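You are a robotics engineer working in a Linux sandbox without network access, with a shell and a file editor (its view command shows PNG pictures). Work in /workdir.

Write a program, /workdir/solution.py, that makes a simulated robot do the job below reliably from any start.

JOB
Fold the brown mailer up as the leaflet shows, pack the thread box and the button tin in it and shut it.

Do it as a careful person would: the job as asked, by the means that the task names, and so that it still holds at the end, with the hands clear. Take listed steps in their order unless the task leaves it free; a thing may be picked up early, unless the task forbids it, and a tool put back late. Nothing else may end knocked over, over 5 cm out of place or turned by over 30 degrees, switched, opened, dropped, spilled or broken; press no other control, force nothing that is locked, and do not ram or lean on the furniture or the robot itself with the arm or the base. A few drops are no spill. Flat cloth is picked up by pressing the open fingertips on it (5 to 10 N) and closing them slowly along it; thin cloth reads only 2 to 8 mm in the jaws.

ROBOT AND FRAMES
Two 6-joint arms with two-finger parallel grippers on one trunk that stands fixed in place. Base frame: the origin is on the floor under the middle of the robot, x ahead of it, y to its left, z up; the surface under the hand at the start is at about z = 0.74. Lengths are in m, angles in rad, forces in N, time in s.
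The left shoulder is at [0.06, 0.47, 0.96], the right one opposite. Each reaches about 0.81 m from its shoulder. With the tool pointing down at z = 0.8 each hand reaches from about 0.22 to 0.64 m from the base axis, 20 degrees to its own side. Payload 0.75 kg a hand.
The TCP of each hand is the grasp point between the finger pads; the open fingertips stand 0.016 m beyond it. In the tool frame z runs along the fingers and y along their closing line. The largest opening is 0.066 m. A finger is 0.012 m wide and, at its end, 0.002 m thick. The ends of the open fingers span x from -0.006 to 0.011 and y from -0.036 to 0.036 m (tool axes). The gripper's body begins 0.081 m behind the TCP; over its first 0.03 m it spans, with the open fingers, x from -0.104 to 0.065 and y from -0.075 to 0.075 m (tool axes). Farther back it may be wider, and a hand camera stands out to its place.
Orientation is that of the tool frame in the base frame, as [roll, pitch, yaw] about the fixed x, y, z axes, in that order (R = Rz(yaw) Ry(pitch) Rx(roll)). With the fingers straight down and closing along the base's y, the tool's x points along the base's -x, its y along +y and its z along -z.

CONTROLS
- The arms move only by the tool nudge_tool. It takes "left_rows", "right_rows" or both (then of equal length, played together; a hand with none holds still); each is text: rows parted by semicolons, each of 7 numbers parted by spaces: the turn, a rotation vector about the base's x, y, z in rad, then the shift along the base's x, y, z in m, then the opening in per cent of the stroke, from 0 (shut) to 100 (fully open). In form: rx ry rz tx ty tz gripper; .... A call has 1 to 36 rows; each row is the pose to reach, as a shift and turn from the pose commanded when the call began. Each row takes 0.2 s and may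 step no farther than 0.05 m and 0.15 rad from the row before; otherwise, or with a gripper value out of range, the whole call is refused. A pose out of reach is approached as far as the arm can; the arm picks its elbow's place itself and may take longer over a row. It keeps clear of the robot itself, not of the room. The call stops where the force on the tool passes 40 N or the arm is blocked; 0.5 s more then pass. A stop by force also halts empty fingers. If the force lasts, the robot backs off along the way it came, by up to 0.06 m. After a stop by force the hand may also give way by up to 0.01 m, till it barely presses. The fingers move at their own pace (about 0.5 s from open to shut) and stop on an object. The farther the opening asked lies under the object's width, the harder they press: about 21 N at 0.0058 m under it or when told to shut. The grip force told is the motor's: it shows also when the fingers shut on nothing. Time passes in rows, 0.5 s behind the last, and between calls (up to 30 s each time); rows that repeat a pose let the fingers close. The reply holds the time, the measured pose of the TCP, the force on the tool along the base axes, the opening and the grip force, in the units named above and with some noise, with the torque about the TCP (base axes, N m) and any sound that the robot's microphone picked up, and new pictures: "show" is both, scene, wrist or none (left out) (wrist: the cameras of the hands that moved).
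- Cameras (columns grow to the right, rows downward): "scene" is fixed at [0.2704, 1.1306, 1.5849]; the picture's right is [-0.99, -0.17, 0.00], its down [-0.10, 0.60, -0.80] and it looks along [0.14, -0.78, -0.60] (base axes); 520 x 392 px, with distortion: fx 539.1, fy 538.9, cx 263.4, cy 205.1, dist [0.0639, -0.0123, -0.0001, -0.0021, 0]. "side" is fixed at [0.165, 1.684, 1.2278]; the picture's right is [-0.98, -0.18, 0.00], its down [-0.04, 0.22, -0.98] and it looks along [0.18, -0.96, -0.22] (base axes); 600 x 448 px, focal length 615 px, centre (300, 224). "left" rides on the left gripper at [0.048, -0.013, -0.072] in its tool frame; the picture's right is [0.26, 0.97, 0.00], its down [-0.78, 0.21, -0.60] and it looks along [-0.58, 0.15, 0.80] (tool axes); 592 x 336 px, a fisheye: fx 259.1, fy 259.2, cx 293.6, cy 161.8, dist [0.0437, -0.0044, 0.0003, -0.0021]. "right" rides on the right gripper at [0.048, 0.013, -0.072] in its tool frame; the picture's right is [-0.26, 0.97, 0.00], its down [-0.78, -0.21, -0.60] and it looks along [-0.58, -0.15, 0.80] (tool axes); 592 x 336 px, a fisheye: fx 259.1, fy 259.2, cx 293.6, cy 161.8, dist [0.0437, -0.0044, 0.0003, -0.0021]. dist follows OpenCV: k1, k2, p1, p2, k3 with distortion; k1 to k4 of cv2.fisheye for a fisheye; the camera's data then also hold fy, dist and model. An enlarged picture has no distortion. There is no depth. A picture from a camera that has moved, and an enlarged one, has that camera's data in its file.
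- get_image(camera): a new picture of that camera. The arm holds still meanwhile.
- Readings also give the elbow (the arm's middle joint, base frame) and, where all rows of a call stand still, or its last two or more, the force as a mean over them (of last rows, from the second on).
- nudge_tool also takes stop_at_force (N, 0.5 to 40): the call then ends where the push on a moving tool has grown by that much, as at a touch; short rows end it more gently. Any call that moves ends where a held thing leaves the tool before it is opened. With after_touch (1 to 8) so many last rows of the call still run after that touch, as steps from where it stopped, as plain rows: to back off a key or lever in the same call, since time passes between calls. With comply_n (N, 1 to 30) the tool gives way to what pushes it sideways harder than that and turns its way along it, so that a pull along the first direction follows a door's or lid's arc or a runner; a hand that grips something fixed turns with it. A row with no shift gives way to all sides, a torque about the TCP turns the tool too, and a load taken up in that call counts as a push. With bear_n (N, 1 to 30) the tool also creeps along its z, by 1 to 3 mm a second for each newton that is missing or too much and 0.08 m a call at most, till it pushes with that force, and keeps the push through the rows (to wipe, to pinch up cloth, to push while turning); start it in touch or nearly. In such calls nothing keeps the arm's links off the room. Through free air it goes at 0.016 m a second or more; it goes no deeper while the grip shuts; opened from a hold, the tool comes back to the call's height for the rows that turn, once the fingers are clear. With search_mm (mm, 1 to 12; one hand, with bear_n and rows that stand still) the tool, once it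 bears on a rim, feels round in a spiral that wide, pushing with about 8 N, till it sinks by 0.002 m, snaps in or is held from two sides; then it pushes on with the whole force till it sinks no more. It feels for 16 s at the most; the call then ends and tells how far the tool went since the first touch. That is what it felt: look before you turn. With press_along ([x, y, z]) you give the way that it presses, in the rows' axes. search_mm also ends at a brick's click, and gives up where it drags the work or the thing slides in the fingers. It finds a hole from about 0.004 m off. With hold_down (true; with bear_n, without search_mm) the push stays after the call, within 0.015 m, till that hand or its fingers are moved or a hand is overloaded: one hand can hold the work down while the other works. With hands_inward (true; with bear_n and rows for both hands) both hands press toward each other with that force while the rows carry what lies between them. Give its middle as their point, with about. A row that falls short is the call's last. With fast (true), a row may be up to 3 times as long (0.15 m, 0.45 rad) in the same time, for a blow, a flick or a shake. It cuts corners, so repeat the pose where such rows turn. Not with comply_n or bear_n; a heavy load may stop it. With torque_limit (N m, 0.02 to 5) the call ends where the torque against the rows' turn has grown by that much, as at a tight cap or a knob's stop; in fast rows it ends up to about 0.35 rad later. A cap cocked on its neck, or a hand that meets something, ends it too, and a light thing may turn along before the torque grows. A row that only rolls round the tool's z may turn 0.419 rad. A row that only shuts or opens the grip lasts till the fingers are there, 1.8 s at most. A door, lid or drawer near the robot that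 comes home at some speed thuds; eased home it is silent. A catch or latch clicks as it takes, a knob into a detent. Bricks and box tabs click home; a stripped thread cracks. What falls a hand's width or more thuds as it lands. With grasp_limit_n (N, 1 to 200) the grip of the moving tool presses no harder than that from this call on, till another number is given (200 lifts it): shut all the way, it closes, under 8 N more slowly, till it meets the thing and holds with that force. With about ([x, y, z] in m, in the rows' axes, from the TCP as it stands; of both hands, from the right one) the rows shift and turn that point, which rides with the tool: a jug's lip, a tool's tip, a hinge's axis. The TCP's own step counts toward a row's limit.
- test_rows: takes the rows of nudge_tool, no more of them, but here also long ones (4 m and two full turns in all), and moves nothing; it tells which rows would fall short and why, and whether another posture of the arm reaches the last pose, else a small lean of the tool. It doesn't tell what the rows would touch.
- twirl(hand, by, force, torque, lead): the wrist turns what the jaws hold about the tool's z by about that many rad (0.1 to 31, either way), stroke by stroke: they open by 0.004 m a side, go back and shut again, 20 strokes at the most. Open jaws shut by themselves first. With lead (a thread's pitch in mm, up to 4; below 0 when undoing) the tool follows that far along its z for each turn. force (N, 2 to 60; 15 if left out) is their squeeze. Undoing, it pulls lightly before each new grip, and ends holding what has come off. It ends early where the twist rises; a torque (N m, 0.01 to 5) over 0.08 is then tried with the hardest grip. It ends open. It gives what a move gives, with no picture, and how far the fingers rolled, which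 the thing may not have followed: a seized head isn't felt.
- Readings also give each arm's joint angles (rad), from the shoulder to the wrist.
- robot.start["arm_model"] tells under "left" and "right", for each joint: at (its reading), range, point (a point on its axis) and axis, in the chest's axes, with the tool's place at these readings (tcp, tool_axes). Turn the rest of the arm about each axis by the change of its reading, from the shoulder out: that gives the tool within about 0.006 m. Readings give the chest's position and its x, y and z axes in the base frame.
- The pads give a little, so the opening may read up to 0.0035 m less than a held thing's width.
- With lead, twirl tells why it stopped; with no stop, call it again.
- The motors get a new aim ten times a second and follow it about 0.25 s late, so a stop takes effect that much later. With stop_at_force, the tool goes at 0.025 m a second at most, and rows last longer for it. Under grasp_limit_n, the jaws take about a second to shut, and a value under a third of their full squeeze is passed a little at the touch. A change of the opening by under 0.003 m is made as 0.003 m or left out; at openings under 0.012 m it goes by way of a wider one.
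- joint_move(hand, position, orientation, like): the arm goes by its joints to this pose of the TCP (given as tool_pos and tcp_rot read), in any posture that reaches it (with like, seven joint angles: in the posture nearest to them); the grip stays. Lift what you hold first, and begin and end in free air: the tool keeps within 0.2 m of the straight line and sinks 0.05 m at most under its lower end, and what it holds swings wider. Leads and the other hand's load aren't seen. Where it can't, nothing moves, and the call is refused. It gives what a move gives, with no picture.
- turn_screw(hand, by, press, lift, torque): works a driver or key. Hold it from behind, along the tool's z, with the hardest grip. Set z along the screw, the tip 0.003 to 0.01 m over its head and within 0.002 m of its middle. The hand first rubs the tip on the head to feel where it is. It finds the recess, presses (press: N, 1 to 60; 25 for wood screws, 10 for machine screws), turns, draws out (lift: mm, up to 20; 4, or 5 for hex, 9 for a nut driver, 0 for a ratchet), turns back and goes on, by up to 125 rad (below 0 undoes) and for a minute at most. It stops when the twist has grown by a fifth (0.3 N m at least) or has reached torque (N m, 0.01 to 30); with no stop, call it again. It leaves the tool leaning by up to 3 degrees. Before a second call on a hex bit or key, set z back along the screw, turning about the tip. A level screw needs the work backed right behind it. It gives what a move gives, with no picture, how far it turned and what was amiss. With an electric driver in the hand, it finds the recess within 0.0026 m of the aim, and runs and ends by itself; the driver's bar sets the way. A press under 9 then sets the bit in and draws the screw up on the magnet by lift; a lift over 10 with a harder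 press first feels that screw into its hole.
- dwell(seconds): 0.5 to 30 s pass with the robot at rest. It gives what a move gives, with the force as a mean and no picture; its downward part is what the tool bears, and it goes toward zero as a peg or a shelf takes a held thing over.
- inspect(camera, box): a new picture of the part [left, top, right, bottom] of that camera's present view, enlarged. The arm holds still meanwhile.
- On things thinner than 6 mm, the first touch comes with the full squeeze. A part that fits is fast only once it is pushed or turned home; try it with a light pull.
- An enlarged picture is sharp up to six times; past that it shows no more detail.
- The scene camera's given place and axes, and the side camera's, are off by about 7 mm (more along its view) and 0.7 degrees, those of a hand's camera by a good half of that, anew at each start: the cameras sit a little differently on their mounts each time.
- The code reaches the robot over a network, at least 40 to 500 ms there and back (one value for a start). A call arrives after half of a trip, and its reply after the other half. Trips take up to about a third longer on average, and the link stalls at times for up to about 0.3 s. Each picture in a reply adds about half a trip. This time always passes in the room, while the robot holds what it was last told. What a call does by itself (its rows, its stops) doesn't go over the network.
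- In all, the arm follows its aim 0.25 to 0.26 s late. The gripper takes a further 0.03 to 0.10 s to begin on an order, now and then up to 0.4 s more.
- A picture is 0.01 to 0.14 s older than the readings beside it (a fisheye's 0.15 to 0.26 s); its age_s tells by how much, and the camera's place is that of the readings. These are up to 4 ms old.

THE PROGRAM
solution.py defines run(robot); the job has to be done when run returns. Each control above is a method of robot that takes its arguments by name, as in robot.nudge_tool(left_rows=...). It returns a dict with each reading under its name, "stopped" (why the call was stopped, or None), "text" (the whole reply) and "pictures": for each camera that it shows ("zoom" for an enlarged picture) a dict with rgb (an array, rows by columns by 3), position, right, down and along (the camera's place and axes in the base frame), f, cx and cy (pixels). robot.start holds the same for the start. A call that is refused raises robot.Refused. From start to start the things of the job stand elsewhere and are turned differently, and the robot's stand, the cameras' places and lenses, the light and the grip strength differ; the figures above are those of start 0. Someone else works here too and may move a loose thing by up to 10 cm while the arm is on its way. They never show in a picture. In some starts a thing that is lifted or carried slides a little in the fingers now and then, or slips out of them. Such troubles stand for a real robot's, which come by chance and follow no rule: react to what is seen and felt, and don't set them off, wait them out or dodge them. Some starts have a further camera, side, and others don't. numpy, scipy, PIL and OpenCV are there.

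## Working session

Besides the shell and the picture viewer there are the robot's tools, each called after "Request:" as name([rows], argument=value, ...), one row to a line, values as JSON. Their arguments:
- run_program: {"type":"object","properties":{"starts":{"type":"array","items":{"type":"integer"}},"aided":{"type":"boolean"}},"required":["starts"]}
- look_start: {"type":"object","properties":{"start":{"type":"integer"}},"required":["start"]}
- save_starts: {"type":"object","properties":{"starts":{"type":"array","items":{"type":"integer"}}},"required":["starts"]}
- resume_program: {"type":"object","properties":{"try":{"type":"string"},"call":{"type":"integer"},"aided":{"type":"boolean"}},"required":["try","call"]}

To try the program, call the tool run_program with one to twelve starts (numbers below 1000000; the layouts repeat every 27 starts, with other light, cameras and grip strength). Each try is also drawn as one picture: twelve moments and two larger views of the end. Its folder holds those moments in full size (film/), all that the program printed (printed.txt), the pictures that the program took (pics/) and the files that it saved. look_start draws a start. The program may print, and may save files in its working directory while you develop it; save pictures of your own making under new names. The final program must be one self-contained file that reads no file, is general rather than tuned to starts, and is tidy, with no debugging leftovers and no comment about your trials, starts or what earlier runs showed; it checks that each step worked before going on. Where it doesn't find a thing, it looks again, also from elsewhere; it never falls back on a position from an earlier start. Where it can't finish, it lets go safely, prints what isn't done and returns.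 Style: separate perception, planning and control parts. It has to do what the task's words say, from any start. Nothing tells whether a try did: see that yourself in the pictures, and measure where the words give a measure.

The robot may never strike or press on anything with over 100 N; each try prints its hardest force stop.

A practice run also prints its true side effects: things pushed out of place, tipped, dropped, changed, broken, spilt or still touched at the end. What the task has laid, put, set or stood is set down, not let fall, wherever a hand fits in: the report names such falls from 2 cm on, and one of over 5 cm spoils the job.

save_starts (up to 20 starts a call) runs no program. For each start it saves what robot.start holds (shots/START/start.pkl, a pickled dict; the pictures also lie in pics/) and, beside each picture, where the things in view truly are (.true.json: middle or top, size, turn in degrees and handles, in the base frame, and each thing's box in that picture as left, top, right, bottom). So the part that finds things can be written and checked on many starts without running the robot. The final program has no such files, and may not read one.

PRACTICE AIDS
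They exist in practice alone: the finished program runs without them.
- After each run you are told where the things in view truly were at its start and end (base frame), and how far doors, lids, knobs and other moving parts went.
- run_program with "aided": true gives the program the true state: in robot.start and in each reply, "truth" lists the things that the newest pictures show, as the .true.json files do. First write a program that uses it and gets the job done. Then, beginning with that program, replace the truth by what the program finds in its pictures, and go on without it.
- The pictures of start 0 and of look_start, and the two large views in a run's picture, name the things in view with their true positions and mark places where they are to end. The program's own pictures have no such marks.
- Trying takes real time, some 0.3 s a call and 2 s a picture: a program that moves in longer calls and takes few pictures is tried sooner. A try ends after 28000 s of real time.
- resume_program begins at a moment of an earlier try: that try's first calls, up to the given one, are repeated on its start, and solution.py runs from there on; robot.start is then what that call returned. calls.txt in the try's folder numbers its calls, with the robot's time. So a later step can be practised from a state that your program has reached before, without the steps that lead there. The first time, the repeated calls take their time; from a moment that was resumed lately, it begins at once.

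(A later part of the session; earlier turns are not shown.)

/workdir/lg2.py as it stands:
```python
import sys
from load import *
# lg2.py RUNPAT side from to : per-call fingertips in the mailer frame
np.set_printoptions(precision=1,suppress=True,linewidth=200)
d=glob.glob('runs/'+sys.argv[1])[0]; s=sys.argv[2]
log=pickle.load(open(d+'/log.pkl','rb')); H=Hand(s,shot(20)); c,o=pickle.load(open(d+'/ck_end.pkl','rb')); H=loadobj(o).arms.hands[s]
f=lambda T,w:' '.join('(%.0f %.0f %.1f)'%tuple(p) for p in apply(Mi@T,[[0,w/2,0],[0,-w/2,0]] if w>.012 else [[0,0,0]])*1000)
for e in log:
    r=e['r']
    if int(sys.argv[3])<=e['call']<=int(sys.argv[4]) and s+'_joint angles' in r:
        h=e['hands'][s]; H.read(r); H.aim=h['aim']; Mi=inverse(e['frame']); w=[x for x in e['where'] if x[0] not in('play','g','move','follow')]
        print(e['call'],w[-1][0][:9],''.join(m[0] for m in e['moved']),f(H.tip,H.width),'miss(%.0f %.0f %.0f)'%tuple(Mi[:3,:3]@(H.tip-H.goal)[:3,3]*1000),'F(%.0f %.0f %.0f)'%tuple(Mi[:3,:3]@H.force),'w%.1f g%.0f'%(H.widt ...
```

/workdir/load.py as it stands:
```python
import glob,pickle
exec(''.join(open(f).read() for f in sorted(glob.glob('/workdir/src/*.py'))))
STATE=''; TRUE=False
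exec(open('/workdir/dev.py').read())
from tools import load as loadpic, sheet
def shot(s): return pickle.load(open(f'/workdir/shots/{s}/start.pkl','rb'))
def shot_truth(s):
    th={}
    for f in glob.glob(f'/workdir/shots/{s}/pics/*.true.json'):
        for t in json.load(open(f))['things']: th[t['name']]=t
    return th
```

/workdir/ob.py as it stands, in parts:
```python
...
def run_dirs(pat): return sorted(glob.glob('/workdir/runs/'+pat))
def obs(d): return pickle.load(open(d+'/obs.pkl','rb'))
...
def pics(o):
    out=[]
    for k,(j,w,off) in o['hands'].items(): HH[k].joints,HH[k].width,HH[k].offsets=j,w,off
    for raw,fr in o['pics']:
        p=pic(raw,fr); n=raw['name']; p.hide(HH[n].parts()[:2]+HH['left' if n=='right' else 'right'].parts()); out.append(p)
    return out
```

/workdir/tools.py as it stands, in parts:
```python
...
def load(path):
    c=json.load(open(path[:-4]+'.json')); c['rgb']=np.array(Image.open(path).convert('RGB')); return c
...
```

```bash
cd /workdir && python3 lg2.py 060_start20 right 196 212; echo; python3 lg2.py 060_start20 right 235 258; echo; python3 lg2.py 060_start20 left 235 258; echo; python3 lg2.py 060_start1 right 102 120; ls runs/060_start20 runs/060_start20/film; ls runs | tail -12
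```

```text
197 call r (43 -146 121.0) (109 -146 121.8) miss(3 4 9) F(1 1 4) w65.8 g0  
198 call r (44 -60 122.6) (110 -60 123.6) miss(3 6 11) F(-7 -8 2) w65.8 g0  
199 call r (-18 -63 118.6) (48 -63 119.7) miss(4 3 7) F(8 9 -5) w65.8 g0  
200 call r (13 -61 123.0) (79 -61 124.0) miss(4 5 12) F(-7 -7 2) w65.8 g0  
201 call r (27 -146 121.2) (93 -147 121.7) miss(3 3 9) F(8 7 -5) w65.8 g0  
202 call r (9 -98 241.4) (20 -142 193.9) miss(4 5 8) F(1 1 -5) w65.8 g0  
204 call r (-31 -258 79.1) (-10 -196 82.7) miss(3 4 10) F(5 7 -4) w65.8 g0  
205 call r (-7 -116 105.9) (-7 -51 106.7) miss(5 3 12) F(-6 -14 0) w65.7 g0  
206 call r (-8 -79 60.0) (-9 -40 61.8) miss(4 14 30) F(3 9 19) w38.2 g0  
207 call r (-7 -76 59.6) (-7 -49 59.1) miss(5 15 48) F(-12 -22 29) w26.6 g5  
208 call r (-6 -71 61.3) (-6 -56 61.0) miss(6 21 50) F(-6 -9 1) w15.1 g0 row 2 (right hand): the force on the tool passed  
209 call l (-6 -71 62.0) (-6 -56 61.6) miss(0 -0 1) F(-1 0 1) w15.1 g0  
210 call l (-6 -71 62.0) (-6 -56 61.6) miss(0 -0 1) F(-2 -0 1) w15.1 g0  
211 call l (-6 -71 62.0) (-6 -56 61.6) miss(0 -0 1) F(-1 -1 2) w15.1 g0  
212 call r (-0 -63 66.8) miss(6 0 6) F(6 12 -2) w0.0 g26  

236 call r (-28 -263 76.7) (-6 -200 80.7) miss(6 -0 8) F(7 8 -4) w66.0 g0  
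237 call r (-7 -120 104.2) (-6 -54 105.3) miss(5 0 11) F(-7 -13 0) w66.0 g0  
238 call r (-6 -82 59.7) (-5 -44 61.6) miss(7 10 30) F(-0 5 21) w38.4 g1  
239 call r (-5 -77 59.0) (-5 -49 58.8) miss(7 14 47) F(-11 -17 27) w28.6 g13  
240 call r (-4 -63 58.9) miss(8 21 48) F(4 11 19) w0.0 g26  
241 call r (-4 -68 59.4) (-5 -55 61.3) miss(8 23 49) F(3 10 20) w13.0 g0  
242 call r (-5 -79 62.3) (-5 -65 63.1) miss(5 13 31) F(-4 -8 7) w14.4 g2  
243 call r (-5 -71 63.6) miss(5 14 32) F(-2 -1 7) w0.0 g4  
244 call r (-5 -71 60.0) miss(5 15 39) F(0 4 36) w0.0 g4  
245 call l (-5 -69 60.2) miss(5 16 39) F(1 3 35) w0.0 g4  
246 call l (-4 -68 60.4) miss(6 17 39) F(1 2 34) w0.0 g4  
247 call l (-4 -68 60.4) miss(6 17 39) F(-0 1 34) w0.0 g4  
248 call l (-5 -67 59.3) miss(5 18 38) F(1 2 33) w0.0 g4  
249 call l (-5 -67 59.3) miss(5 18 38) F(1 2 33) w0.0 g4  
250 call l (-5 -67 59.3) miss(5 18 38) F(1 3 33) w0.0 g4  
251 call l (-4 -68 59.3) miss(6 17 38) F(0 3 33) w0.0 g4  
252 call l (-5 -67 59.4) miss(5 18 38) F(1 3 32) w0.0 g4  
253 call r (-8 -71 59.2) (-8 -57 60.2) miss(2 21 39) F(-4 -5 16) w13.3 g0  
254 call r (-8 -75 60.5) (-8 -62 61.3) miss(2 16 29) F(3 10 4) w13.7 g0  
255 call r (-8 -72 62.1) miss(2 13 30) F(-3 -5 4) w0.0 g1  
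256 call r (-8 -71 59.9) miss(2 15 39) F(-0 4 37) w0.0 g0  
257 call r (-8 -69 59.2) miss(2 16 38) F(-8 -11 18) w0.0 g0  
258 call r (-8 -79 60.8) (-9 -53 62.4) miss(1 19 41) F(0 -0 2) w26.0 g0  

236 call r (-53 27 37.1) miss(-1 2 -5) F(2 -3 14) w2.5 g15  
237 call r (-54 28 36.6) miss(-2 3 -5) F(1 -4 14) w2.5 g15  
238 call r (-54 28 36.6) miss(-2 3 -5) F(2 -4 13) w2.5 g15  
239 call r (-53 27 37.1) miss(-1 2 -5) F(4 -6 11) w2.2 g15  
240 call r (-52 28 37.1) miss(-0 3 -5) F(1 -3 13) w2.2 g14  
241 call r (-53 29 36.5) miss(-1 4 -6) F(1 -4 14) w2.2 g14  
242 call r (-53 29 36.6) miss(-1 4 -6) F(1 -3 15) w2.2 g15  
243 call r (-53 29 36.6) miss(-1 4 -6) F(2 -4 14) w2.2 g14  
244 call r (-53 29 36.6) miss(-1 4 -6) F(1 -4 13) w2.2 g15  
245 call l (-53 28 36.4) miss(-1 3 -6) F(0 -0 3) w2.5 g15  
246 call l (-40 28 36.3) (-67 28 36.2) miss(-1 3 -6) F(1 -0 3) w26.6 g0  
247 call l (-41 58 85.4) (-68 58 85.7) miss(-2 -1 0) F(7 -5 -5) w26.6 g0  
248 call l (3 69 74.4) (3 101 74.4) miss(0 0 3) F(2 -1 3) w32.5 g0  
249 call l (3 67 71.4) (3 100 71.1) miss(0 -1 0) F(1 0 4) w32.5 g0  
250 call l (24 63 32.7) (24 95 32.4) miss(1 -6 2) F(-5 5 3) w32.5 g0  
251 call l (27 82 32.0) miss(5 -3 1) F(-2 4 3) w1.9 g33  
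252 call l (21 82 29.1) miss(3 -3 3) F(12 -6 17) w1.9 g33  
253 call r (18 80 28.9) miss(-0 -5 3) F(8 -7 19) w1.9 g33  
254 call r (19 80 29.0) miss(0 -5 3) F(8 -6 21) w1.9 g33  
255 call r (18 81 28.7) miss(-0 -4 2) F(9 -5 19) w1.9 g33  
256 call r (18 81 28.7) miss(-0 -4 2) F(11 -7 16) w1.9 g34  
257 call r (18 81 28.8) miss(-0 -4 2) F(8 -6 20) w1.9 g33  
258 call r (19 81 29.6) miss(0 -4 3) F(8 -5 19) w1.9 g33  

102 call l (-56 -28 40.3) miss(-1 -4 -2) F(1 0 16) w3.0 g15  
103 call r (-57 -25 48.9) miss(-2 -1 -11) F(9 17 -8) w2.7 g15  
104 call l (-57 -25 49.9) miss(-2 -1 -10) F(10 16 -7) w2.7 g15  
105 call r (-57 -24 41.4) miss(-3 0 -0) F(-8 -16 4) w2.7 g14  
106 call r (-61 -26 38.9) miss(-6 -1 -3) F(6 14 13) w3.0 g16  
107 call r (-58 -26 40.0) miss(-3 -1 -2) F(3 4 6) w2.7 g15  
108 call r (-70 -26 40.2) (-45 -25 40.1) miss(-3 -1 -2) F(1 1 -0) w25.8 g0  
109 call r (-71 -62 74.4) (-45 -62 74.2) miss(-4 1 -6) F(8 15 -6) w25.8 g0  
110 call r (-12 -153 78.8) miss(3 2 7) F(8 11 -6) w0.0 g26  
111 call r (-10 -124 24.2) miss(5 5 12) F(-6 -9 4) w0.0 g26  
112 call r (-14 -127 14.4) miss(1 2 2) F(1 2 3) w0.0 g26  
113 call r (-17 -129 11.2) miss(-2 -0 -1) F(2 2 3) w0.0 g26  
114 call r (-16 -129 4.2) miss(-1 0 1) F(-5 -9 7) w0.0 g25  
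115 call r (-16 -130 4.6) miss(-1 -1 2) F(6 11 16) w0.0 g26  
116 call l (-20 -129 8.7) miss(-5 0 6) F(1 4 25) w0.0 g26  
117 call  (-21 -129 9.3) miss(-5 -0 6) F(2 4 23) w0.0 g25  
118 call l (-17 -133 5.7) miss(-1 -4 3) F(2 3 -1) w0.0 g0 row 14 (right hand): the force on the tool passed 
119 call l (-17 -132 5.9) miss(-0 0 0) F(-0 1 0) w0.4 g0  
120 call l (-15 -133 5.9) miss(1 -0 0) F(-0 1 0) w0.4 g0  
runs/060_start20:
calls.txt
ck_00.pkl
ck_01.pkl
ck_02.pkl
ck_03.pkl
ck_04.pkl
ck_05.pkl
ck_06.pkl
ck_07.pkl
ck_08.pkl
ck_09.pkl
ck_end.pkl
film
film.png
log.pkl
obs.pkl
pics
printed.txt
say.txt
solution.py

runs/060_start20/film:
00_0s.png
01_36s.png
02_68s.png
03_110s.png
04_144s.png
05_188s.png
06_236s.png
07_304s.png
08_382s.png
09_532s.png
10_658s.png
11_794s.png
052_start20
053_start20
054_start20
055_start20
056_start20
057_start20
058_start20
059_start1
059_start20
059_start8
060_start1
060_start20
```

View /workdir/runs/060_start20/film.png

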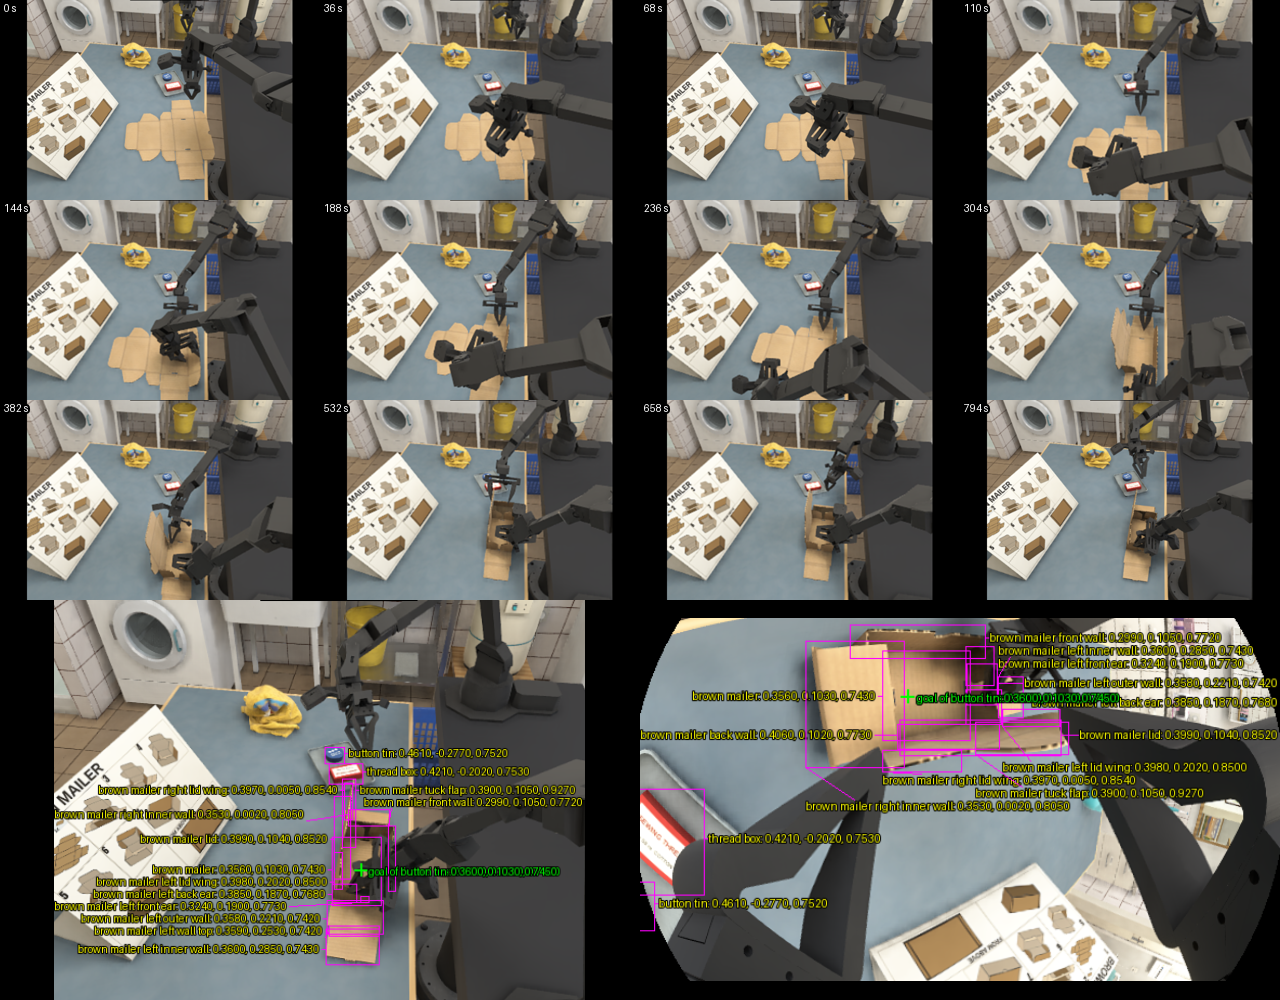

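```bash
cd /workdir && python3 lg2.py 060_start20 right 30 200 | awk '$3=="r" || $0~/left|force/' | sed -e 's/([^)]*) *miss/miss/' -e 's/([^)]*) *miss/miss/' | cut -c1-90 | awk 'NR%2==0 || $0~/left the|force/' | head -60; grep -n "left the tool" runs/060_start20/calls.txt | head -3
```

```text
33 call r miss(-0 1 -0) F(-7 -5 0) w66.0 g0  
48 call r miss(-2 0 0) F(-9 -11 -0) w66.0 g0  
52 call r miss(-0 0 -1) F(-5 -7 4) w0.0 g26  
54 call r miss(-0 -0 1) F(5 8 19) w0.0 g25  
68 call l miss(-1 -1 2) F(0 1 2) w0.0 g26 row 2 (left hand): the held thing left the tool;
84 call r miss(0 -2 3) F(3 3 -7) w0.0 g25  
87 call r miss(5 3 8) F(-10 -10 -2) w65.8 g0  
91 call r miss(-1 -2 -0) F(-0 1 1) w31.9 g0  
93 call r miss(5 -1 5) F(-1 -2 3) w2.7 g17  
95 call r miss(1 1 5) F(-5 -13 6) w2.7 g16  
97 call r miss(-1 -2 -3) F(0 5 14) w2.9 g16  
103 call r miss(1 -2 -3) F(-7 -13 4) w2.2 g14  
105 call r miss(0 -6 -6) F(-3 -5 5) w2.2 g15  
107 call r miss(-1 -3 -10) F(8 13 -6) w26.2 g0  
109 call r miss(4 6 14) F(-5 -7 4) w0.0 g15  
111 call r miss(4 2 2) F(-6 -8 4) w0.0 g16  
113 call r miss(4 -2 2) F(6 10 14) w0.0 g16  
125 call l miss(1 -4 2) F(-2 -5 4) w0.0 g15 row 25 (left hand): the held thing left the to
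147 call r miss(-2 -3 -5) F(6 10 -7) w0.0 g16  
150 call r miss(5 4 19) F(-6 -6 -3) w66.0 g0  
161 call r miss(5 -1 7) F(1 0 3) w13.9 g0  
163 call r miss(1 -1 2) F(0 2 3) w0.0 g18  
165 call r miss(-4 2 -1) F(-9 -14 6) w0.0 g19  
168 call r miss(3 -2 -5) F(5 9 -8) w0.0 g19  
171 call r miss(0 0 4) F(3 3 0) w0.0 g19  
173 call r miss(2 -1 2) F(1 2 2) w0.0 g20  
175 call r miss(5 6 6) F(-7 -12 5) w0.0 g19  
178 call r miss(1 5 -2) F(8 10 -6) w0.0 g19  
181 call r miss(3 1 7) F(8 9 -5) w65.8 g0  
186 call r miss(6 3 12) F(-9 -17 0) w66.0 g0  
189 call r miss(6 4 13) F(-11 -12 -2) w65.8 g0  
197 call r miss(3 4 9) F(1 1 4) w65.8 g0  
199 call r miss(4 3 7) F(8 9 -5) w65.8 g0  
```

```bash
cd /workdir && python3 lg2.py 060_start1 left 101 119 | awk '$3=="l" || $3 ~ /^\(/'; echo; python3 lg2.py 060_start1 left 173 190 | awk '$3=="l"|| $3 ~ /^\(/';  python3 lg2.py 060_start1 right 185 190; echo;  python3 lg2.py 060_start1 left 208 225 | awk '$3=="l"|| $3 ~ /^\(/'; python3 lg2.py 060_start1 right 220 225; echo; python3 lg2.py 060_start20 left 100 117 | awk '$3=="l"|| $3 ~ /^\(/';  python3 lg2.py 060_start20 right 112 117; ls runs/060_start1/film
```

```text
102 call l (151 157 44.8) (151 119 98.1) miss(1 2 -1) F(-7 -0 3) w65.4 g0  
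104 call l (155 116 -0.9) (160 79 52.0) miss(7 33 -2) F(-12 13 15) w65.0 g0  
116 call l (71 72 92.7) (8 65 110.9) miss(9 13 -0) F(12 3 -5) w66.1 g2  
117 call  (70 72 93.6) (7 65 111.8) miss(8 13 1) F(9 4 -3) w66.1 g2  
118 call l (129 78 41.4) (101 45 90.0) miss(-6 -71 -1) F(-1 -0 0) w65.4 g0 row 14 (right hand): the force on the tool passed 
119 call l (133 80 42.6) (104 47 90.9) miss(4 2 1) F(-5 -1 -2) w65.4 g0  

173 call l (157 157 51.8) (156 119 104.9) miss(6 2 6) F(-8 -0 3) w65.4 g0  
175 call l (152 87 2.5) (153 49 55.8) miss(3 3 2) F(-7 2 4) w65.7 g1  
187 call l (76 74 98.5) (13 66 116.6) miss(15 14 6) F(11 3 -5) w66.1 g1  
188 call  (75 74 99.2) (12 66 117.2) miss(13 15 6) F(10 5 -5) w66.1 g1  
189 call l (141 151 48.6) (113 117 96.4) miss(6 2 6) F(-8 -2 3) w65.4 g0  
190 call l (21 147 189.5) (10 103 237.4) miss(3 0 5) F(9 2 -2) w65.4 g0  
185 call r (-14 -126 5.5) miss(1 3 2) F(-6 -9 7) w0.0 g12  
186 call r (-15 -129 4.8) miss(0 0 2) F(8 14 15) w0.0 g11  
187 call l (-20 -127 9.5) miss(-5 2 7) F(3 6 24) w0.0 g12  
188 call  (-20 -127 10.8) miss(-5 2 8) F(2 5 24) w0.0 g12  
189 call l (-15 -133 4.5) miss(-0 -4 2) F(3 3 20) w0.0 g12  
190 call l (-15 -133 4.5) miss(-0 -4 2) F(2 4 21) w0.0 g12  

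208 call l (156 156 52.5) (155 117 105.6) miss(6 1 7) F(-8 -2 4) w65.4 g0  
210 call l (152 88 2.7) (153 49 56.0) miss(2 4 2) F(-6 1 3) w65.7 g0  
222 call l (67 64 96.8) (4 58 114.9) miss(5 6 4) F(10 -0 -9) w65.7 g1  
223 call  (65 64 97.1) (2 59 115.3) miss(4 6 4) F(8 -0 -7) w65.7 g0  
224 call l (140 150 48.0) (111 117 96.1) miss(5 1 6) F(-8 -3 4) w65.4 g0  
225 call l (20 148 191.1) (9 105 238.7) miss(3 1 6) F(9 -0 -2) w65.4 g0  
220 call r (-12 -125 7.0) miss(3 4 4) F(-1 -2 4) w0.0 g24  
221 call r (-14 -131 4.3) miss(1 -2 1) F(6 11 15) w0.0 g24  
222 call l (-15 -132 4.7) miss(0 -3 2) F(4 9 17) w0.0 g24  
223 call  (-15 -132 4.7) miss(0 -3 2) F(6 7 18) w0.0 g23  
224 call l (-15 -132 3.9) miss(-0 -4 1) F(5 6 18) w0.0 g24  
225 call l (-15 -132 3.9) miss(-0 -4 1) F(5 7 18) w0.0 g23  

100 call l (151 157 43.7) (151 119 97.1) miss(1 2 -2) F(-8 -1 3) w65.7 g0  
102 call l (157 116 -1.0) (161 79 52.3) miss(9 33 -2) F(-6 6 5) w65.3 g0  
114 call l (64 65 89.6) (1 59 108.5) miss(2 7 -3) F(10 0 -8) w66.0 g0  
115 call  (62 65 90.2) (-1 59 108.9) miss(1 7 -2) F(8 1 -8) w66.0 g1  
116 call l (134 151 39.4) (105 117 88.1) miss(-1 1 -2) F(-7 -2 3) w65.7 g0  
117 call l (14 149 183.8) (4 106 231.9) miss(-2 3 -2) F(9 0 -3) w65.7 g0  
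112 call r (-9 -127 8.4) miss(6 2 5) F(-3 -4 5) w0.0 g16  
113 call r (-11 -131 4.6) miss(4 -2 2) F(6 10 14) w0.0 g16  
114 call l (-13 -132 5.5) miss(2 -3 3) F(3 4 18) w0.0 g15  
115 call  (-13 -132 5.6) miss(2 -3 3) F(2 5 18) w0.0 g15  
116 call l (-13 -132 5.6) miss(2 -3 3) F(2 5 18) w0.0 g16  
117 call l (-13 -132 5.3) miss(2 -3 2) F(4 5 18) w0.0 g15  
00_0s.png
01_47s.png
02_87s.png
03_118s.png
04_175s.png
05_243s.png
06_337s.png
07_466s.png
08_643s.png
09_753s.png
10_886s.png
11_1005s.png
```

```bash
cd /workdir && python3 lg2.py 060_start1 left 402 413; python3 lg2.py 060_start1 right 409 413;  python3 lg2.py 060_start1 right 311 323; python3 lg2.py 060_start1 left 318 323; python3 - <<'E'
import pickle
for e in pickle.load(open('runs/060_start1/log.pkl','rb')):
    if e['call'] in (412,322): print(e['r']['text'][:700])
E
cat sim.py att.py
```

```text
403 call l (94 149 114.1) (28 149 113.6) miss(2 -1 2) F(1 -0 3) w65.7 g0  
404 call l (97 63 117.7) (31 62 116.7) miss(4 -3 5) F(-6 3 3) w65.7 g0  
405 call l (47 65 114.9) (-18 65 113.8) miss(3 -1 2) F(9 -3 -6) w65.7 g0  
406 call l (77 64 116.7) (11 64 116.2) miss(2 -2 4) F(-8 3 2) w65.7 g0  
407 call l (90 148 114.7) (25 148 114.5) miss(1 -2 3) F(8 -2 -7) w65.7 g0  
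408 call l (14 146 189.2) (4 101 236.9) miss(4 -2 4) F(2 -1 -5) w65.7 g0  
410 call l (-10 197 77.0) (-32 260 73.5) miss(2 -2 5) F(6 -3 -2) w65.7 g0  
411 call l (-8 54 97.2) (-8 120 97.4) miss(4 -0 3) F(-6 7 1) w65.7 g0  
412 call l (-7 47 59.4) (-7 85 58.4) miss(6 -7 28) F(-4 4 2) w38.4 g3 row 10 (left hand): the force on the tool passed  
413 call l (-6 48 59.4) (-6 86 58.5) miss(1 1 0) F(-2 2 2) w38.4 g2  
410 call l (-56 -25 41.5) miss(0 -4 -1) F(-0 1 18) w2.7 g16  
411 call l (-54 -26 39.7) miss(2 -5 -2) F(1 1 17) w2.7 g15  
412 call l (-55 -26 39.7) miss(2 -5 -2) F(-3 -3 2) w2.7 g15 row 10 (left hand): the force on the tool passed  
413 call l (-54 -26 39.9) miss(1 0 0) F(2 2 1) w2.7 g16  
312 call r (50 -147 121.7) (116 -147 122.8) miss(4 3 10) F(-8 -6 3) w65.7 g0  
313 call r (48 -62 122.2) (114 -63 123.0) miss(3 4 11) F(-9 -9 2) w65.7 g0  
314 call r (-17 -64 117.0) (48 -65 117.9) miss(5 2 5) F(9 9 -4) w65.7 g0  
315 call r (12 -63 121.5) (77 -63 122.1) miss(3 3 10) F(-8 -8 2) w65.7 g0  
316 call r (26 -148 118.8) (92 -148 119.1) miss(2 2 7) F(9 7 -5) w65.7 g0  
317 call r (9 -100 240.7) (20 -144 193.3) miss(3 3 8) F(1 0 -6) w65.7 g0  
319 call r (-31 -258 77.9) (-10 -196 81.9) miss(3 4 10) F(6 10 -3) w65.7 g0  
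320 call r (-9 -119 104.4) (-8 -53 104.8) miss(4 1 11) F(-7 -15 -1) w65.4 g0  
321 call r (-8 -81 59.6) (-8 -43 61.1) miss(4 11 29) F(1 6 21) w38.4 g2  
322 call r (-7 -78 60.4) (-7 -52 60.2) miss(5 13 49) F(6 14 5) w25.8 g2 row 4 (right hand): the force on the tool passed  
323 call l (-6 -79 59.9) (-6 -49 60.0) miss(0 1 -0) F(2 3 2) w29.3 g1  
319 call r (-51 27 36.4) miss(-2 7 -6) F(-1 -1 14) w2.7 g14  
320 call r (-51 27 36.4) miss(-2 7 -6) F(-1 -1 14) w2.7 g14  
321 call r (-51 27 36.4) miss(-2 7 -6) F(-1 -1 12) w2.3 g13  
322 call r (-51 28 35.8) miss(-2 8 -6) F(-0 1 3) w2.3 g14 row 4 (right hand): the force on the tool passed  
323 call l (-51 28 35.8) miss(0 -0 0) F(2 -2 1) w2.3 g14  
t: 619.3
left_tool_pos: [0.3073, 0.1344, 0.7953]
left_tcp_rot: [-3.135, 0.646, 1.602]
left_ft_force: [-0.1, 1.5, 2.9]
left_torque: [0.11, -0.03, 0.05]
left_gripper_width: 0.0023
left_grip_force: 13.8
left_joint angles: [0.721, 0.403, 0.0, 2.201, 1.433, 0.464, -2.126]
left_elbow: [0.19, 0.3561, 1.2132]
right_tool_pos: [0.3393, 0.0318, 0.8193]
right_tcp_rot: [3.124, -0.173, -0.016]
right_ft_force: [5.8, 13.9, 4.9]
right_torque: [-0.38, 0.09, -0.05]
right_gripper_width: 0.0258
right_grip_force: 2.1
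right_joint angles: [1.121, 0.909, 0.0, 0.935, -0.175, 1.244, -1.953]
right_elbow: [0.1789, -0.2241, 1.0972]
right joints allow a turn about the tool's z of: [4.887, -1.047]
chest position: [-0.0001,
t: 799.7
left_tool_pos: [0.3477, 0.1537, 0.8171]
left_tcp_rot: [3.093, -0.124, 0.04]
left_ft_force: [-3.6, 4.0, 2.1]
left_torque: [-0.21, -0.05, 0.0]
left_gripper_width: 0.0384
left_grip_force: 2.6
left_joint angles: [0.864, 0.419, 0.0, 1.859, -0.099, 0.75, -2.173]
left_elbow: [0.175, 0.3362, 1.2101]
right_tool_pos: [0.2986, 0.0506, 0.7944]
right_tcp_rot: [-3.119, 0.75, -1.537]
right_ft_force: [-2.6, -3.2, 2.3]
right_torque: [0.13, -0.25, -0.3]
right_gripper_width: 0.0027
right_grip_force: 15.2
right_joint angles: [1.016, 0.7, 0.0, 1.649, 1.264, 0.386, -1.691]
right_elbow: [0.186, -0.2671, 1.151]
left joints allow a turn about the tool's z of: [0.873, -5.236]
chest position: [-0.0, 0.0, 0.95
from load import *
from scipy.spatial import cKDTree, ConvexHull
def surf(V,step=3.):
    V=np.array(V,float); H=ConvexHull(V); out=[]
    for s in H.simplices:
        a,b,c=V[s]; n=int(max(np.linalg.norm(b-a),np.linalg.norm(c-a),np.linalg.norm(c-b))/step)+1
        out+=[a+(b-a)*i/n+(c-a)*j/n for i in range(n+1) for j in range(n+1-i)]
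    P=np.array(out); _,k=np.unique(np.round(P/step*1.3),axis=0,return_index=True); return np.vstack([V,P[k]])
def slab(*levels): return [(x-2.5,y,-h) for h,xs,ys in levels for x in xs for y in ys]
FING=surf(slab((0,(-2.4,7.5),(.3,2.5)),(62,(-26,20),(6,27)),(86,(-20,16),(6,27))),2.)
BODY={'rail':surf(slab((86,(-27,27),(-76,76)),(116,(-27,27),(-76,76))),5),'motor':surf(slab((116,(-35,30),(-25,25)),(225,(-35,30),(-28,28))),7),
      'd405':surf(slab((113,(-110,-62),(-22,22)),(158,(-100,-30),(-22,22))),6)}
CAM={s:surf(slab((80,(40,66),(-13*k-12,-13*k+12)),(105,(27,62),(-13*k-12,-13*k+12))),5) for s,k in SIDES.items()}
def parts(side,tip,w):
    P={'f+':FING+[0,w/2,0],'f-':(FING+[0,w/2,0])*[1,-1,1],'cam':CAM[side],**BODY}
    return {k:apply(tip,v*MM) for k,v in P.items()}
def arm_points(hand,q):
    _,pts,_=hand.kinematics.chain(q); return np.linspace(pts[2],pts[4],12)
def panel_dist(name,frame,P):
    q=apply(inverse(frame),P); o=PANELS[name].outline[:,:2]; a=o; d=np.roll(o,-1,0)-o
    t=np.clip(((q[:,None,:2]-a)*d).sum(-1)/(d*d).sum(-1),0,1); e=np.linalg.norm(q[:,None,:2]-a-t[...,None]*d,axis=-1).min(1)
    e=np.where(inside_outline(PANELS[name].outline,q),0,e); z=np.abs(q[:,2])-.0015
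    return np.where(e>0,np.hypot(e,np.maximum(z,0)),z)
def platform_dist(P):
    return np.hypot(np.maximum(P[:,0]-.17,0),np.maximum(P[:,2]-.833,0)+np.maximum(.785-P[:,2],0)).min()
def contacts(side,tip,w,frame,angles,limit=6,skip=()):
    out={}; F=panel_frames(angles)
    for k,P in parts(side,tip,w).items():
        z=(P[:,2].min()-TABLE_Z)*1000
        if z<limit and k[0]!='f': out[k,'table']=z
        d=platform_dist(P)*1000
        if d<12: out[k,'PLAT']=d
        c=P.mean(0); r=np.linalg.norm(P-c,axis=1).max()
        for n in PANELS:
            if n in skip: continue
            f=frame@F[n]
            if panel_dist(n,f,c[None])[0]>r+limit*MM: continue
            d=panel_dist(n,f,P).min()*1000
            if d<limit: out[k,n]=d
    return out
def hand_gap(a,b):
    A=np.vstack(list(parts(*a).values())); B=np.vstack(list(parts(*b).values()))
    return cKDTree(A).query(B[::2])[0].min()*1000
def sh(n): return ''.join(w[0] for w in n.split()).upper() if ' ' in n else n
def fmt(c): return ' '.join('%s/%s:%.0f'%(k,sh(n),d) for (k,n),d in c.items())
H={s:Hand(s,shot(20)) for s in SIDES}
def place(x,y,yaw=0): return flat_pose(x,y,np.radians(yaw),TABLE_Z+.0015)
from sim import *
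import itertools
FS=FING[::3]
BP={s:np.vstack([CAM[s][::3]]+[v[::3] for v in BODY.values()])*MM for s in SIDES}
def fingers(w,act):
    a,b=(FS+[0,w/2,0])*MM,(FS+[0,w/2,0])*[1,-1,1]*MM
    return (np.vstack([a,b]),np.zeros((0,3))) if act==0 else ((a,b) if act>0 else (b,a))
def clear(side,T,w,ang,allowed,act=0,frame=None,goods=False):
    """T in mailer frame. returns (clearance mm, who)"""
    F=panel_frames(ang); fa,fo=fingers(w,act); B=apply(T,np.vstack([BP[side],fo])); FA=apply(T,fa); best=(99,'')
    for n in PANELS:
        P=B if (n in allowed or n=='floor') else np.vstack([B,FA])
        q=apply(inverse(F[n]),P); P=P[np.abs(q[:,2])<best[0]*MM+.002]
        if len(P): best=min(best,(panel_dist(n,F[n],P).min()*1000,sh(n)))
    best=min(best,(B[:,2].min()*1000+1.5,'table'))
    W=apply(frame,B); best=min(best,(platform_dist(W)*1000-5,'plat'))
    if goods:
        k=W[:,1]<-.045
        if k.any(): best=min(best,((W[k,2].min()-TABLE_Z)*1000-30,'goods'))
    return best
def search(side,steps,frames,lus,lvs,spins,top=12,goods=False,minm=.1):
    """steps: (point mm, finger mm, width mm, angles, allowed)"""
    res=[]; h=H[side]; Z=Mailer(np.eye(4))
    for lu,lv,sp in itertools.product(lus,lvs,spins):
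        Ts=[Z.tool(p,(lu,lv),sp,f(sp) if callable(f) else f) for p,f,w,a,al in steps]
        qs=[[h.joints_for(fr@T) for T in Ts] for fr in frames]
        mg=min(h.kinematics.margin(q) for r in qs for q in r)
        if mg<minm: continue
        swing=max(np.abs(np.diff(r,axis=0)).max() for r in qs) if len(Ts)>1 else 0
        if swing>2: continue
        cl=(99,'',0)
        for k,(T,(p,f,w,a,al)) in enumerate(zip(Ts,steps)):
            f=f(sp) if callable(f) else f
            cl=min(cl,(*clear(side,T,w,a,al,int(np.sign(f)),frames[0],goods),k))
            if cl[0]<-1: break
        res.append((min(cl[0],15)+min(mg,.3)*30,cl[0],lu,lv,sp,mg,np.degrees(swing),cl[1:]))
    for r in sorted(res,reverse=True)[:top]: print('  cl %.0f lean (%d,%d) spin %d margin %.2f swing %.0f %s'%r[1:])
EARS={s+' '+e+' ear':93 for s in SIDES for e in('front','back')}
```

```bash
cd /workdir && cat trk.py ob.py
```

```text
# trk.py RUNPATTERN [from] [to] : offline tracker check against truth; draws v/a.png for the listed range with -d
from ob import *
import sys,time
def draw(p,m):
    im=np.clip(p.rgb+p.hidden[...,None]*[40,0,40],0,255).astype(np.uint8); im=cv2.resize(im,None,fx=1.5,fy=1.5,interpolation=cv2.INTER_CUBIC)
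    for x,y in p.project(m.points(RIM,RIM_PANEL)): cv2.circle(im,(int(x*1.5+.75),int(y*1.5+.75)),0,(0,0,255),-1)
    f,pa,px,n=outer_edges(p,m); o,fd=find_edges(p,px,n,2); hd=fd&False
    for (x,y),a,b in zip(px,fd,hd): cv2.circle(im,(int(x*1.5+.75),int(y*1.5+.75)),1,(0,200,0) if a else (255,255,0) if b else (255,0,0),-1)
    return im[:,150:760]
def err(m,T):
    t=T.get('brown mailer'); s=''
    if t: s='d(%.1f %.1f %.1f)'%(*(m.frame[:2,3]-t['centre'][:2])*1000,np.degrees(rotvec(m.frame[:3,:3])[2])-t['yaw']-90)
    return s+' '+' '.join('%s=%.0f/%.0f'%(sh(n),m.angles[n],a) for n,a in angles_of(T).items() if abs(a-m.angles[n])>2.5)
if __name__=='__main__':
    a=[x for x in sys.argv if x[0]!='-']+[0,0,0]; ims=[]
    for d in run_dirs(a[1]):
        print(d[-14:])
        for k,o in enumerate(obs(d)):
            if o['kind']!='mailer' or not int(a[2])<=k<=int(a[3] or 999): continue
            P=pics(o); t=time.time(); M=Mailer(o['frame'],{n:o['angles'][n] for n in CREASES})
            m,q=track(P,M,o['changed'])
            print(k,''.join(x[0]['name'][0] for x in o['pics']),'%.1fs q%.2f'%(time.time()-t,q),[sh(c) for c in o['changed']],err(m,o['truth']))
            if '-d' in sys.argv: ims+=[draw(p,m) for p in P]
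    if ims: sheet(ims,'v/a.png',min(3,len(ims)) if len(ims)!=4 else 2)
from load import *
def run_dirs(pat): return sorted(glob.glob('/workdir/runs/'+pat))
def obs(d): return pickle.load(open(d+'/obs.pkl','rb'))
def raw_rgb(raw): return cv2.imdecode(np.frombuffer(raw['rgb'],np.uint8),1)
def pic(raw,frame): return Picture(dict(raw,rgb=raw_rgb(raw)),frame)
HH={s:Hand(s,shot(20)) for s in SIDES}
def pics(o):
    out=[]
    for k,(j,w,off) in o['hands'].items(): HH[k].joints,HH[k].width,HH[k].offsets=j,w,off
    for raw,fr in o['pics']:
        p=pic(raw,fr); n=raw['name']; p.hide(HH[n].parts()[:2]+HH['left' if n=='right' else 'right'].parts()); out.append(p)
    return out
```

```bash
cd /workdir && python3 - <<'E'
from ob import *
for k,o in enumerate(obs(run_dirs('060_start1')[0])): print(k,o['call'],end='; ')
E
python3 trk.py '060_start1' 18 23 -d
```

```text
0 35; 1 50; 2 56; 3 74; 4 84; 5 90; 6 101; 7 127; 8 137; 9 163; 10 172; 11 191; 12 197; 13 207; 14 226; 15 232; 16 244; 17 254; 18 260; 19 269; 20 279; 21 281; 22 291; 23 301; 24 307; 25 309; 26 311; 27 318; 28 332; 29 341; 30 348; 31 374; 32 381; 33 392; 34 402; 35 409; 36 422; 37 433; 38 440; 39 453; 40 463; 41 470; 42 484; 43 494; 44 501; 45 514; uns/060_start1
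18 lr 0.6s q0.82 [] d(1.9 2.4 0.3) LFE=82/86
19 r 0.2s q0.73 [] d(-0.3 4.9 1.0) LFE=82/86
20 r 1.7s q0.71 ['RBE', 'back'] d(1.7 2.1 0.8) LFE=82/86 LBE=90/87
21 rr 3.2s q0.66 ['RBE', 'back'] d(2.0 1.5 0.9) LFE=82/86 LBE=91/87
22 r 0.4s q0.77 ['RFE', 'front'] d(2.7 1.5 0.9) LFE=82/86 LBE=90/87 RFE=71/86 RBE=85/88
23 r 0.3s q0.73 ['RO'] d(0.9 3.4 0.3) LFE=82/86 LBE=90/87 RFE=71/86 RBE=85/88
```

View /workdir/v/a.png

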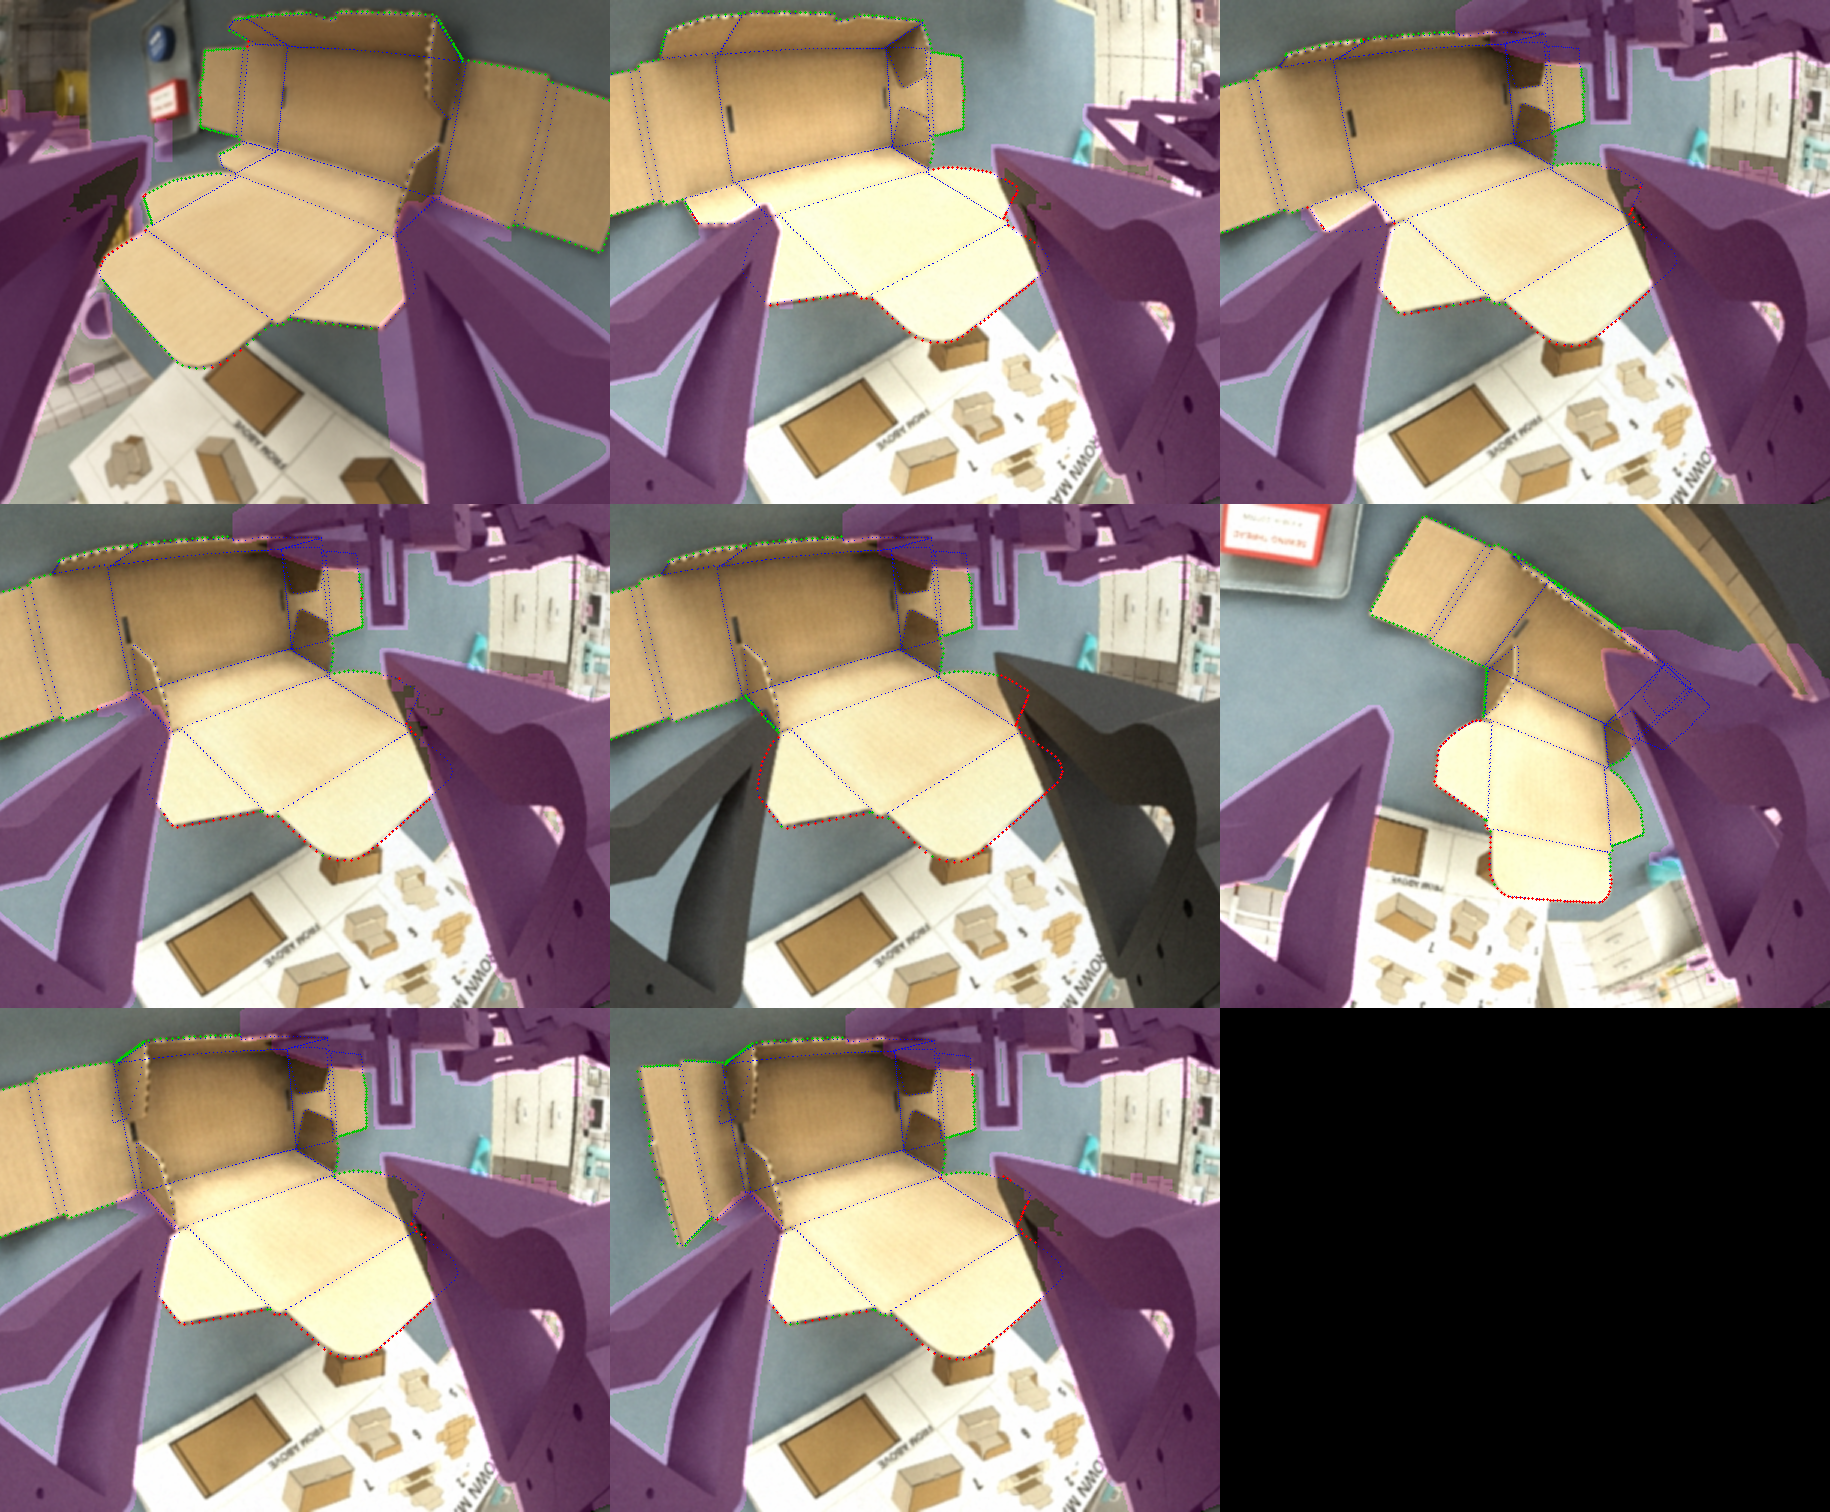

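```bash
cd /workdir && python3 - <<'E'
from ob import *
O=obs(run_dirs('060_start1')[0])
for k,j in ((18,1),(21,1),(22,0)):
    p=pics(O[k])[j]; raw=np.log((p.rgb[...,0]+5)/(p.rgb[...,2]+5))
    print('base',np.percentile(raw[p.bright>70],15).round(2))
    m=p.rgb[...,0]>245
    h,e=np.histogram(raw[m],bins=np.arange(-.05,.6,.04)); print(dict(zip(e.round(2),h)))
    for x,y in ((290,150),(320,200),(300,300),(360,290),(170,260),(480,50)): print((x,y),p.rgb[y,x].round(),p.tint[y,x].round(2),end=' | ')
    print()
E
```

```text
base -0.07
{np.float64(-0.05): np.int64(1), np.float64(-0.01): np.int64(10413), np.float64(0.03): np.int64(2096), np.float64(0.07): np.int64(2380), np.float64(0.11): np.int64(5796), np.float64(0.15): np.int64(5647), np.float64(0.19): np.int64(3712), np.float64(0.23): np.int64(1032), np.float64(0.27): np.int64(320), np.float64(0.31): np.int64(272), np.float64(0.35): np.int64(299), np.float64(0.39): np.int64(409), np.float64(0.43): np.int64(37), np.float64(0.47): np.int64(10), np.float64(0.51): np.int64(5), np.float64(0.55): np.int64(3)}
(290, 150) [255. 255. 211.] 0.26 | (320, 200) [253. 255. 224.] 0.19 | (300, 300) [211. 195. 162.] 0.33 | (360, 290) [238. 222. 195.] 0.27 | (170, 260) [74. 76. 72.] 0.1 | (480, 50) [168. 164. 147.] 0.2 | 
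base -0.13
{np.float64(-0.05): np.int64(0), np.float64(-0.01): np.int64(8191), np.float64(0.03): np.int64(2044), np.float64(0.07): np.int64(1539), np.float64(0.11): np.int64(1744), np.float64(0.15): np.int64(3189), np.float64(0.19): np.int64(1735), np.float64(0.23): np.int64(1474), np.float64(0.27): np.int64(1700), np.float64(0.31): np.int64(843), np.float64(0.35): np.int64(816), np.float64(0.39): np.int64(337), np.float64(0.43): np.int64(38), np.float64(0.47): np.int64(30), np.float64(0.51): np.int64(47), np.float64(0.55): np.int64(42)}
(290, 150) [255. 250. 203.] 0.35 | (320, 200) [254. 239. 184.] 0.44 | (300, 300) [254. 252. 251.] 0.14 | (360, 290) [213. 206. 184.] 0.27 | (170, 260) [68. 67. 64.] 0.19 | (480, 50) [67. 66. 66.] 0.14 | 
base -0.08
{np.float64(-0.05): np.int64(1), np.float64(-0.01): np.int64(8612), np.float64(0.03): np.int64(1969), np.float64(0.07): np.int64(2056), np.float64(0.11): np.int64(832), np.float64(0.15): np.int64(3767), np.float64(0.19): np.int64(3219), np.float64(0.23): np.int64(1643), np.float64(0.27): np.int64(2215), np.float64(0.31): np.int64(1699), np.float64(0.35): np.int64(1067), np.float64(0.39): np.int64(609), np.float64(0.43): np.int64(8), np.float64(0.47): np.int64(7), np.float64(0.51): np.int64(5), np.float64(0.55): np.int64(6)}
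(290, 150) [255. 243. 190.] 0.37 | (320, 200) [254. 254. 210.] 0.26 | (300, 300) [255. 255. 255.] 0.08 | (360, 290) [232. 215. 179.] 0.33 | (170, 260) [68. 68. 66.] 0.11 | (480, 50) [252. 250. 234.] 0.15 | 
```

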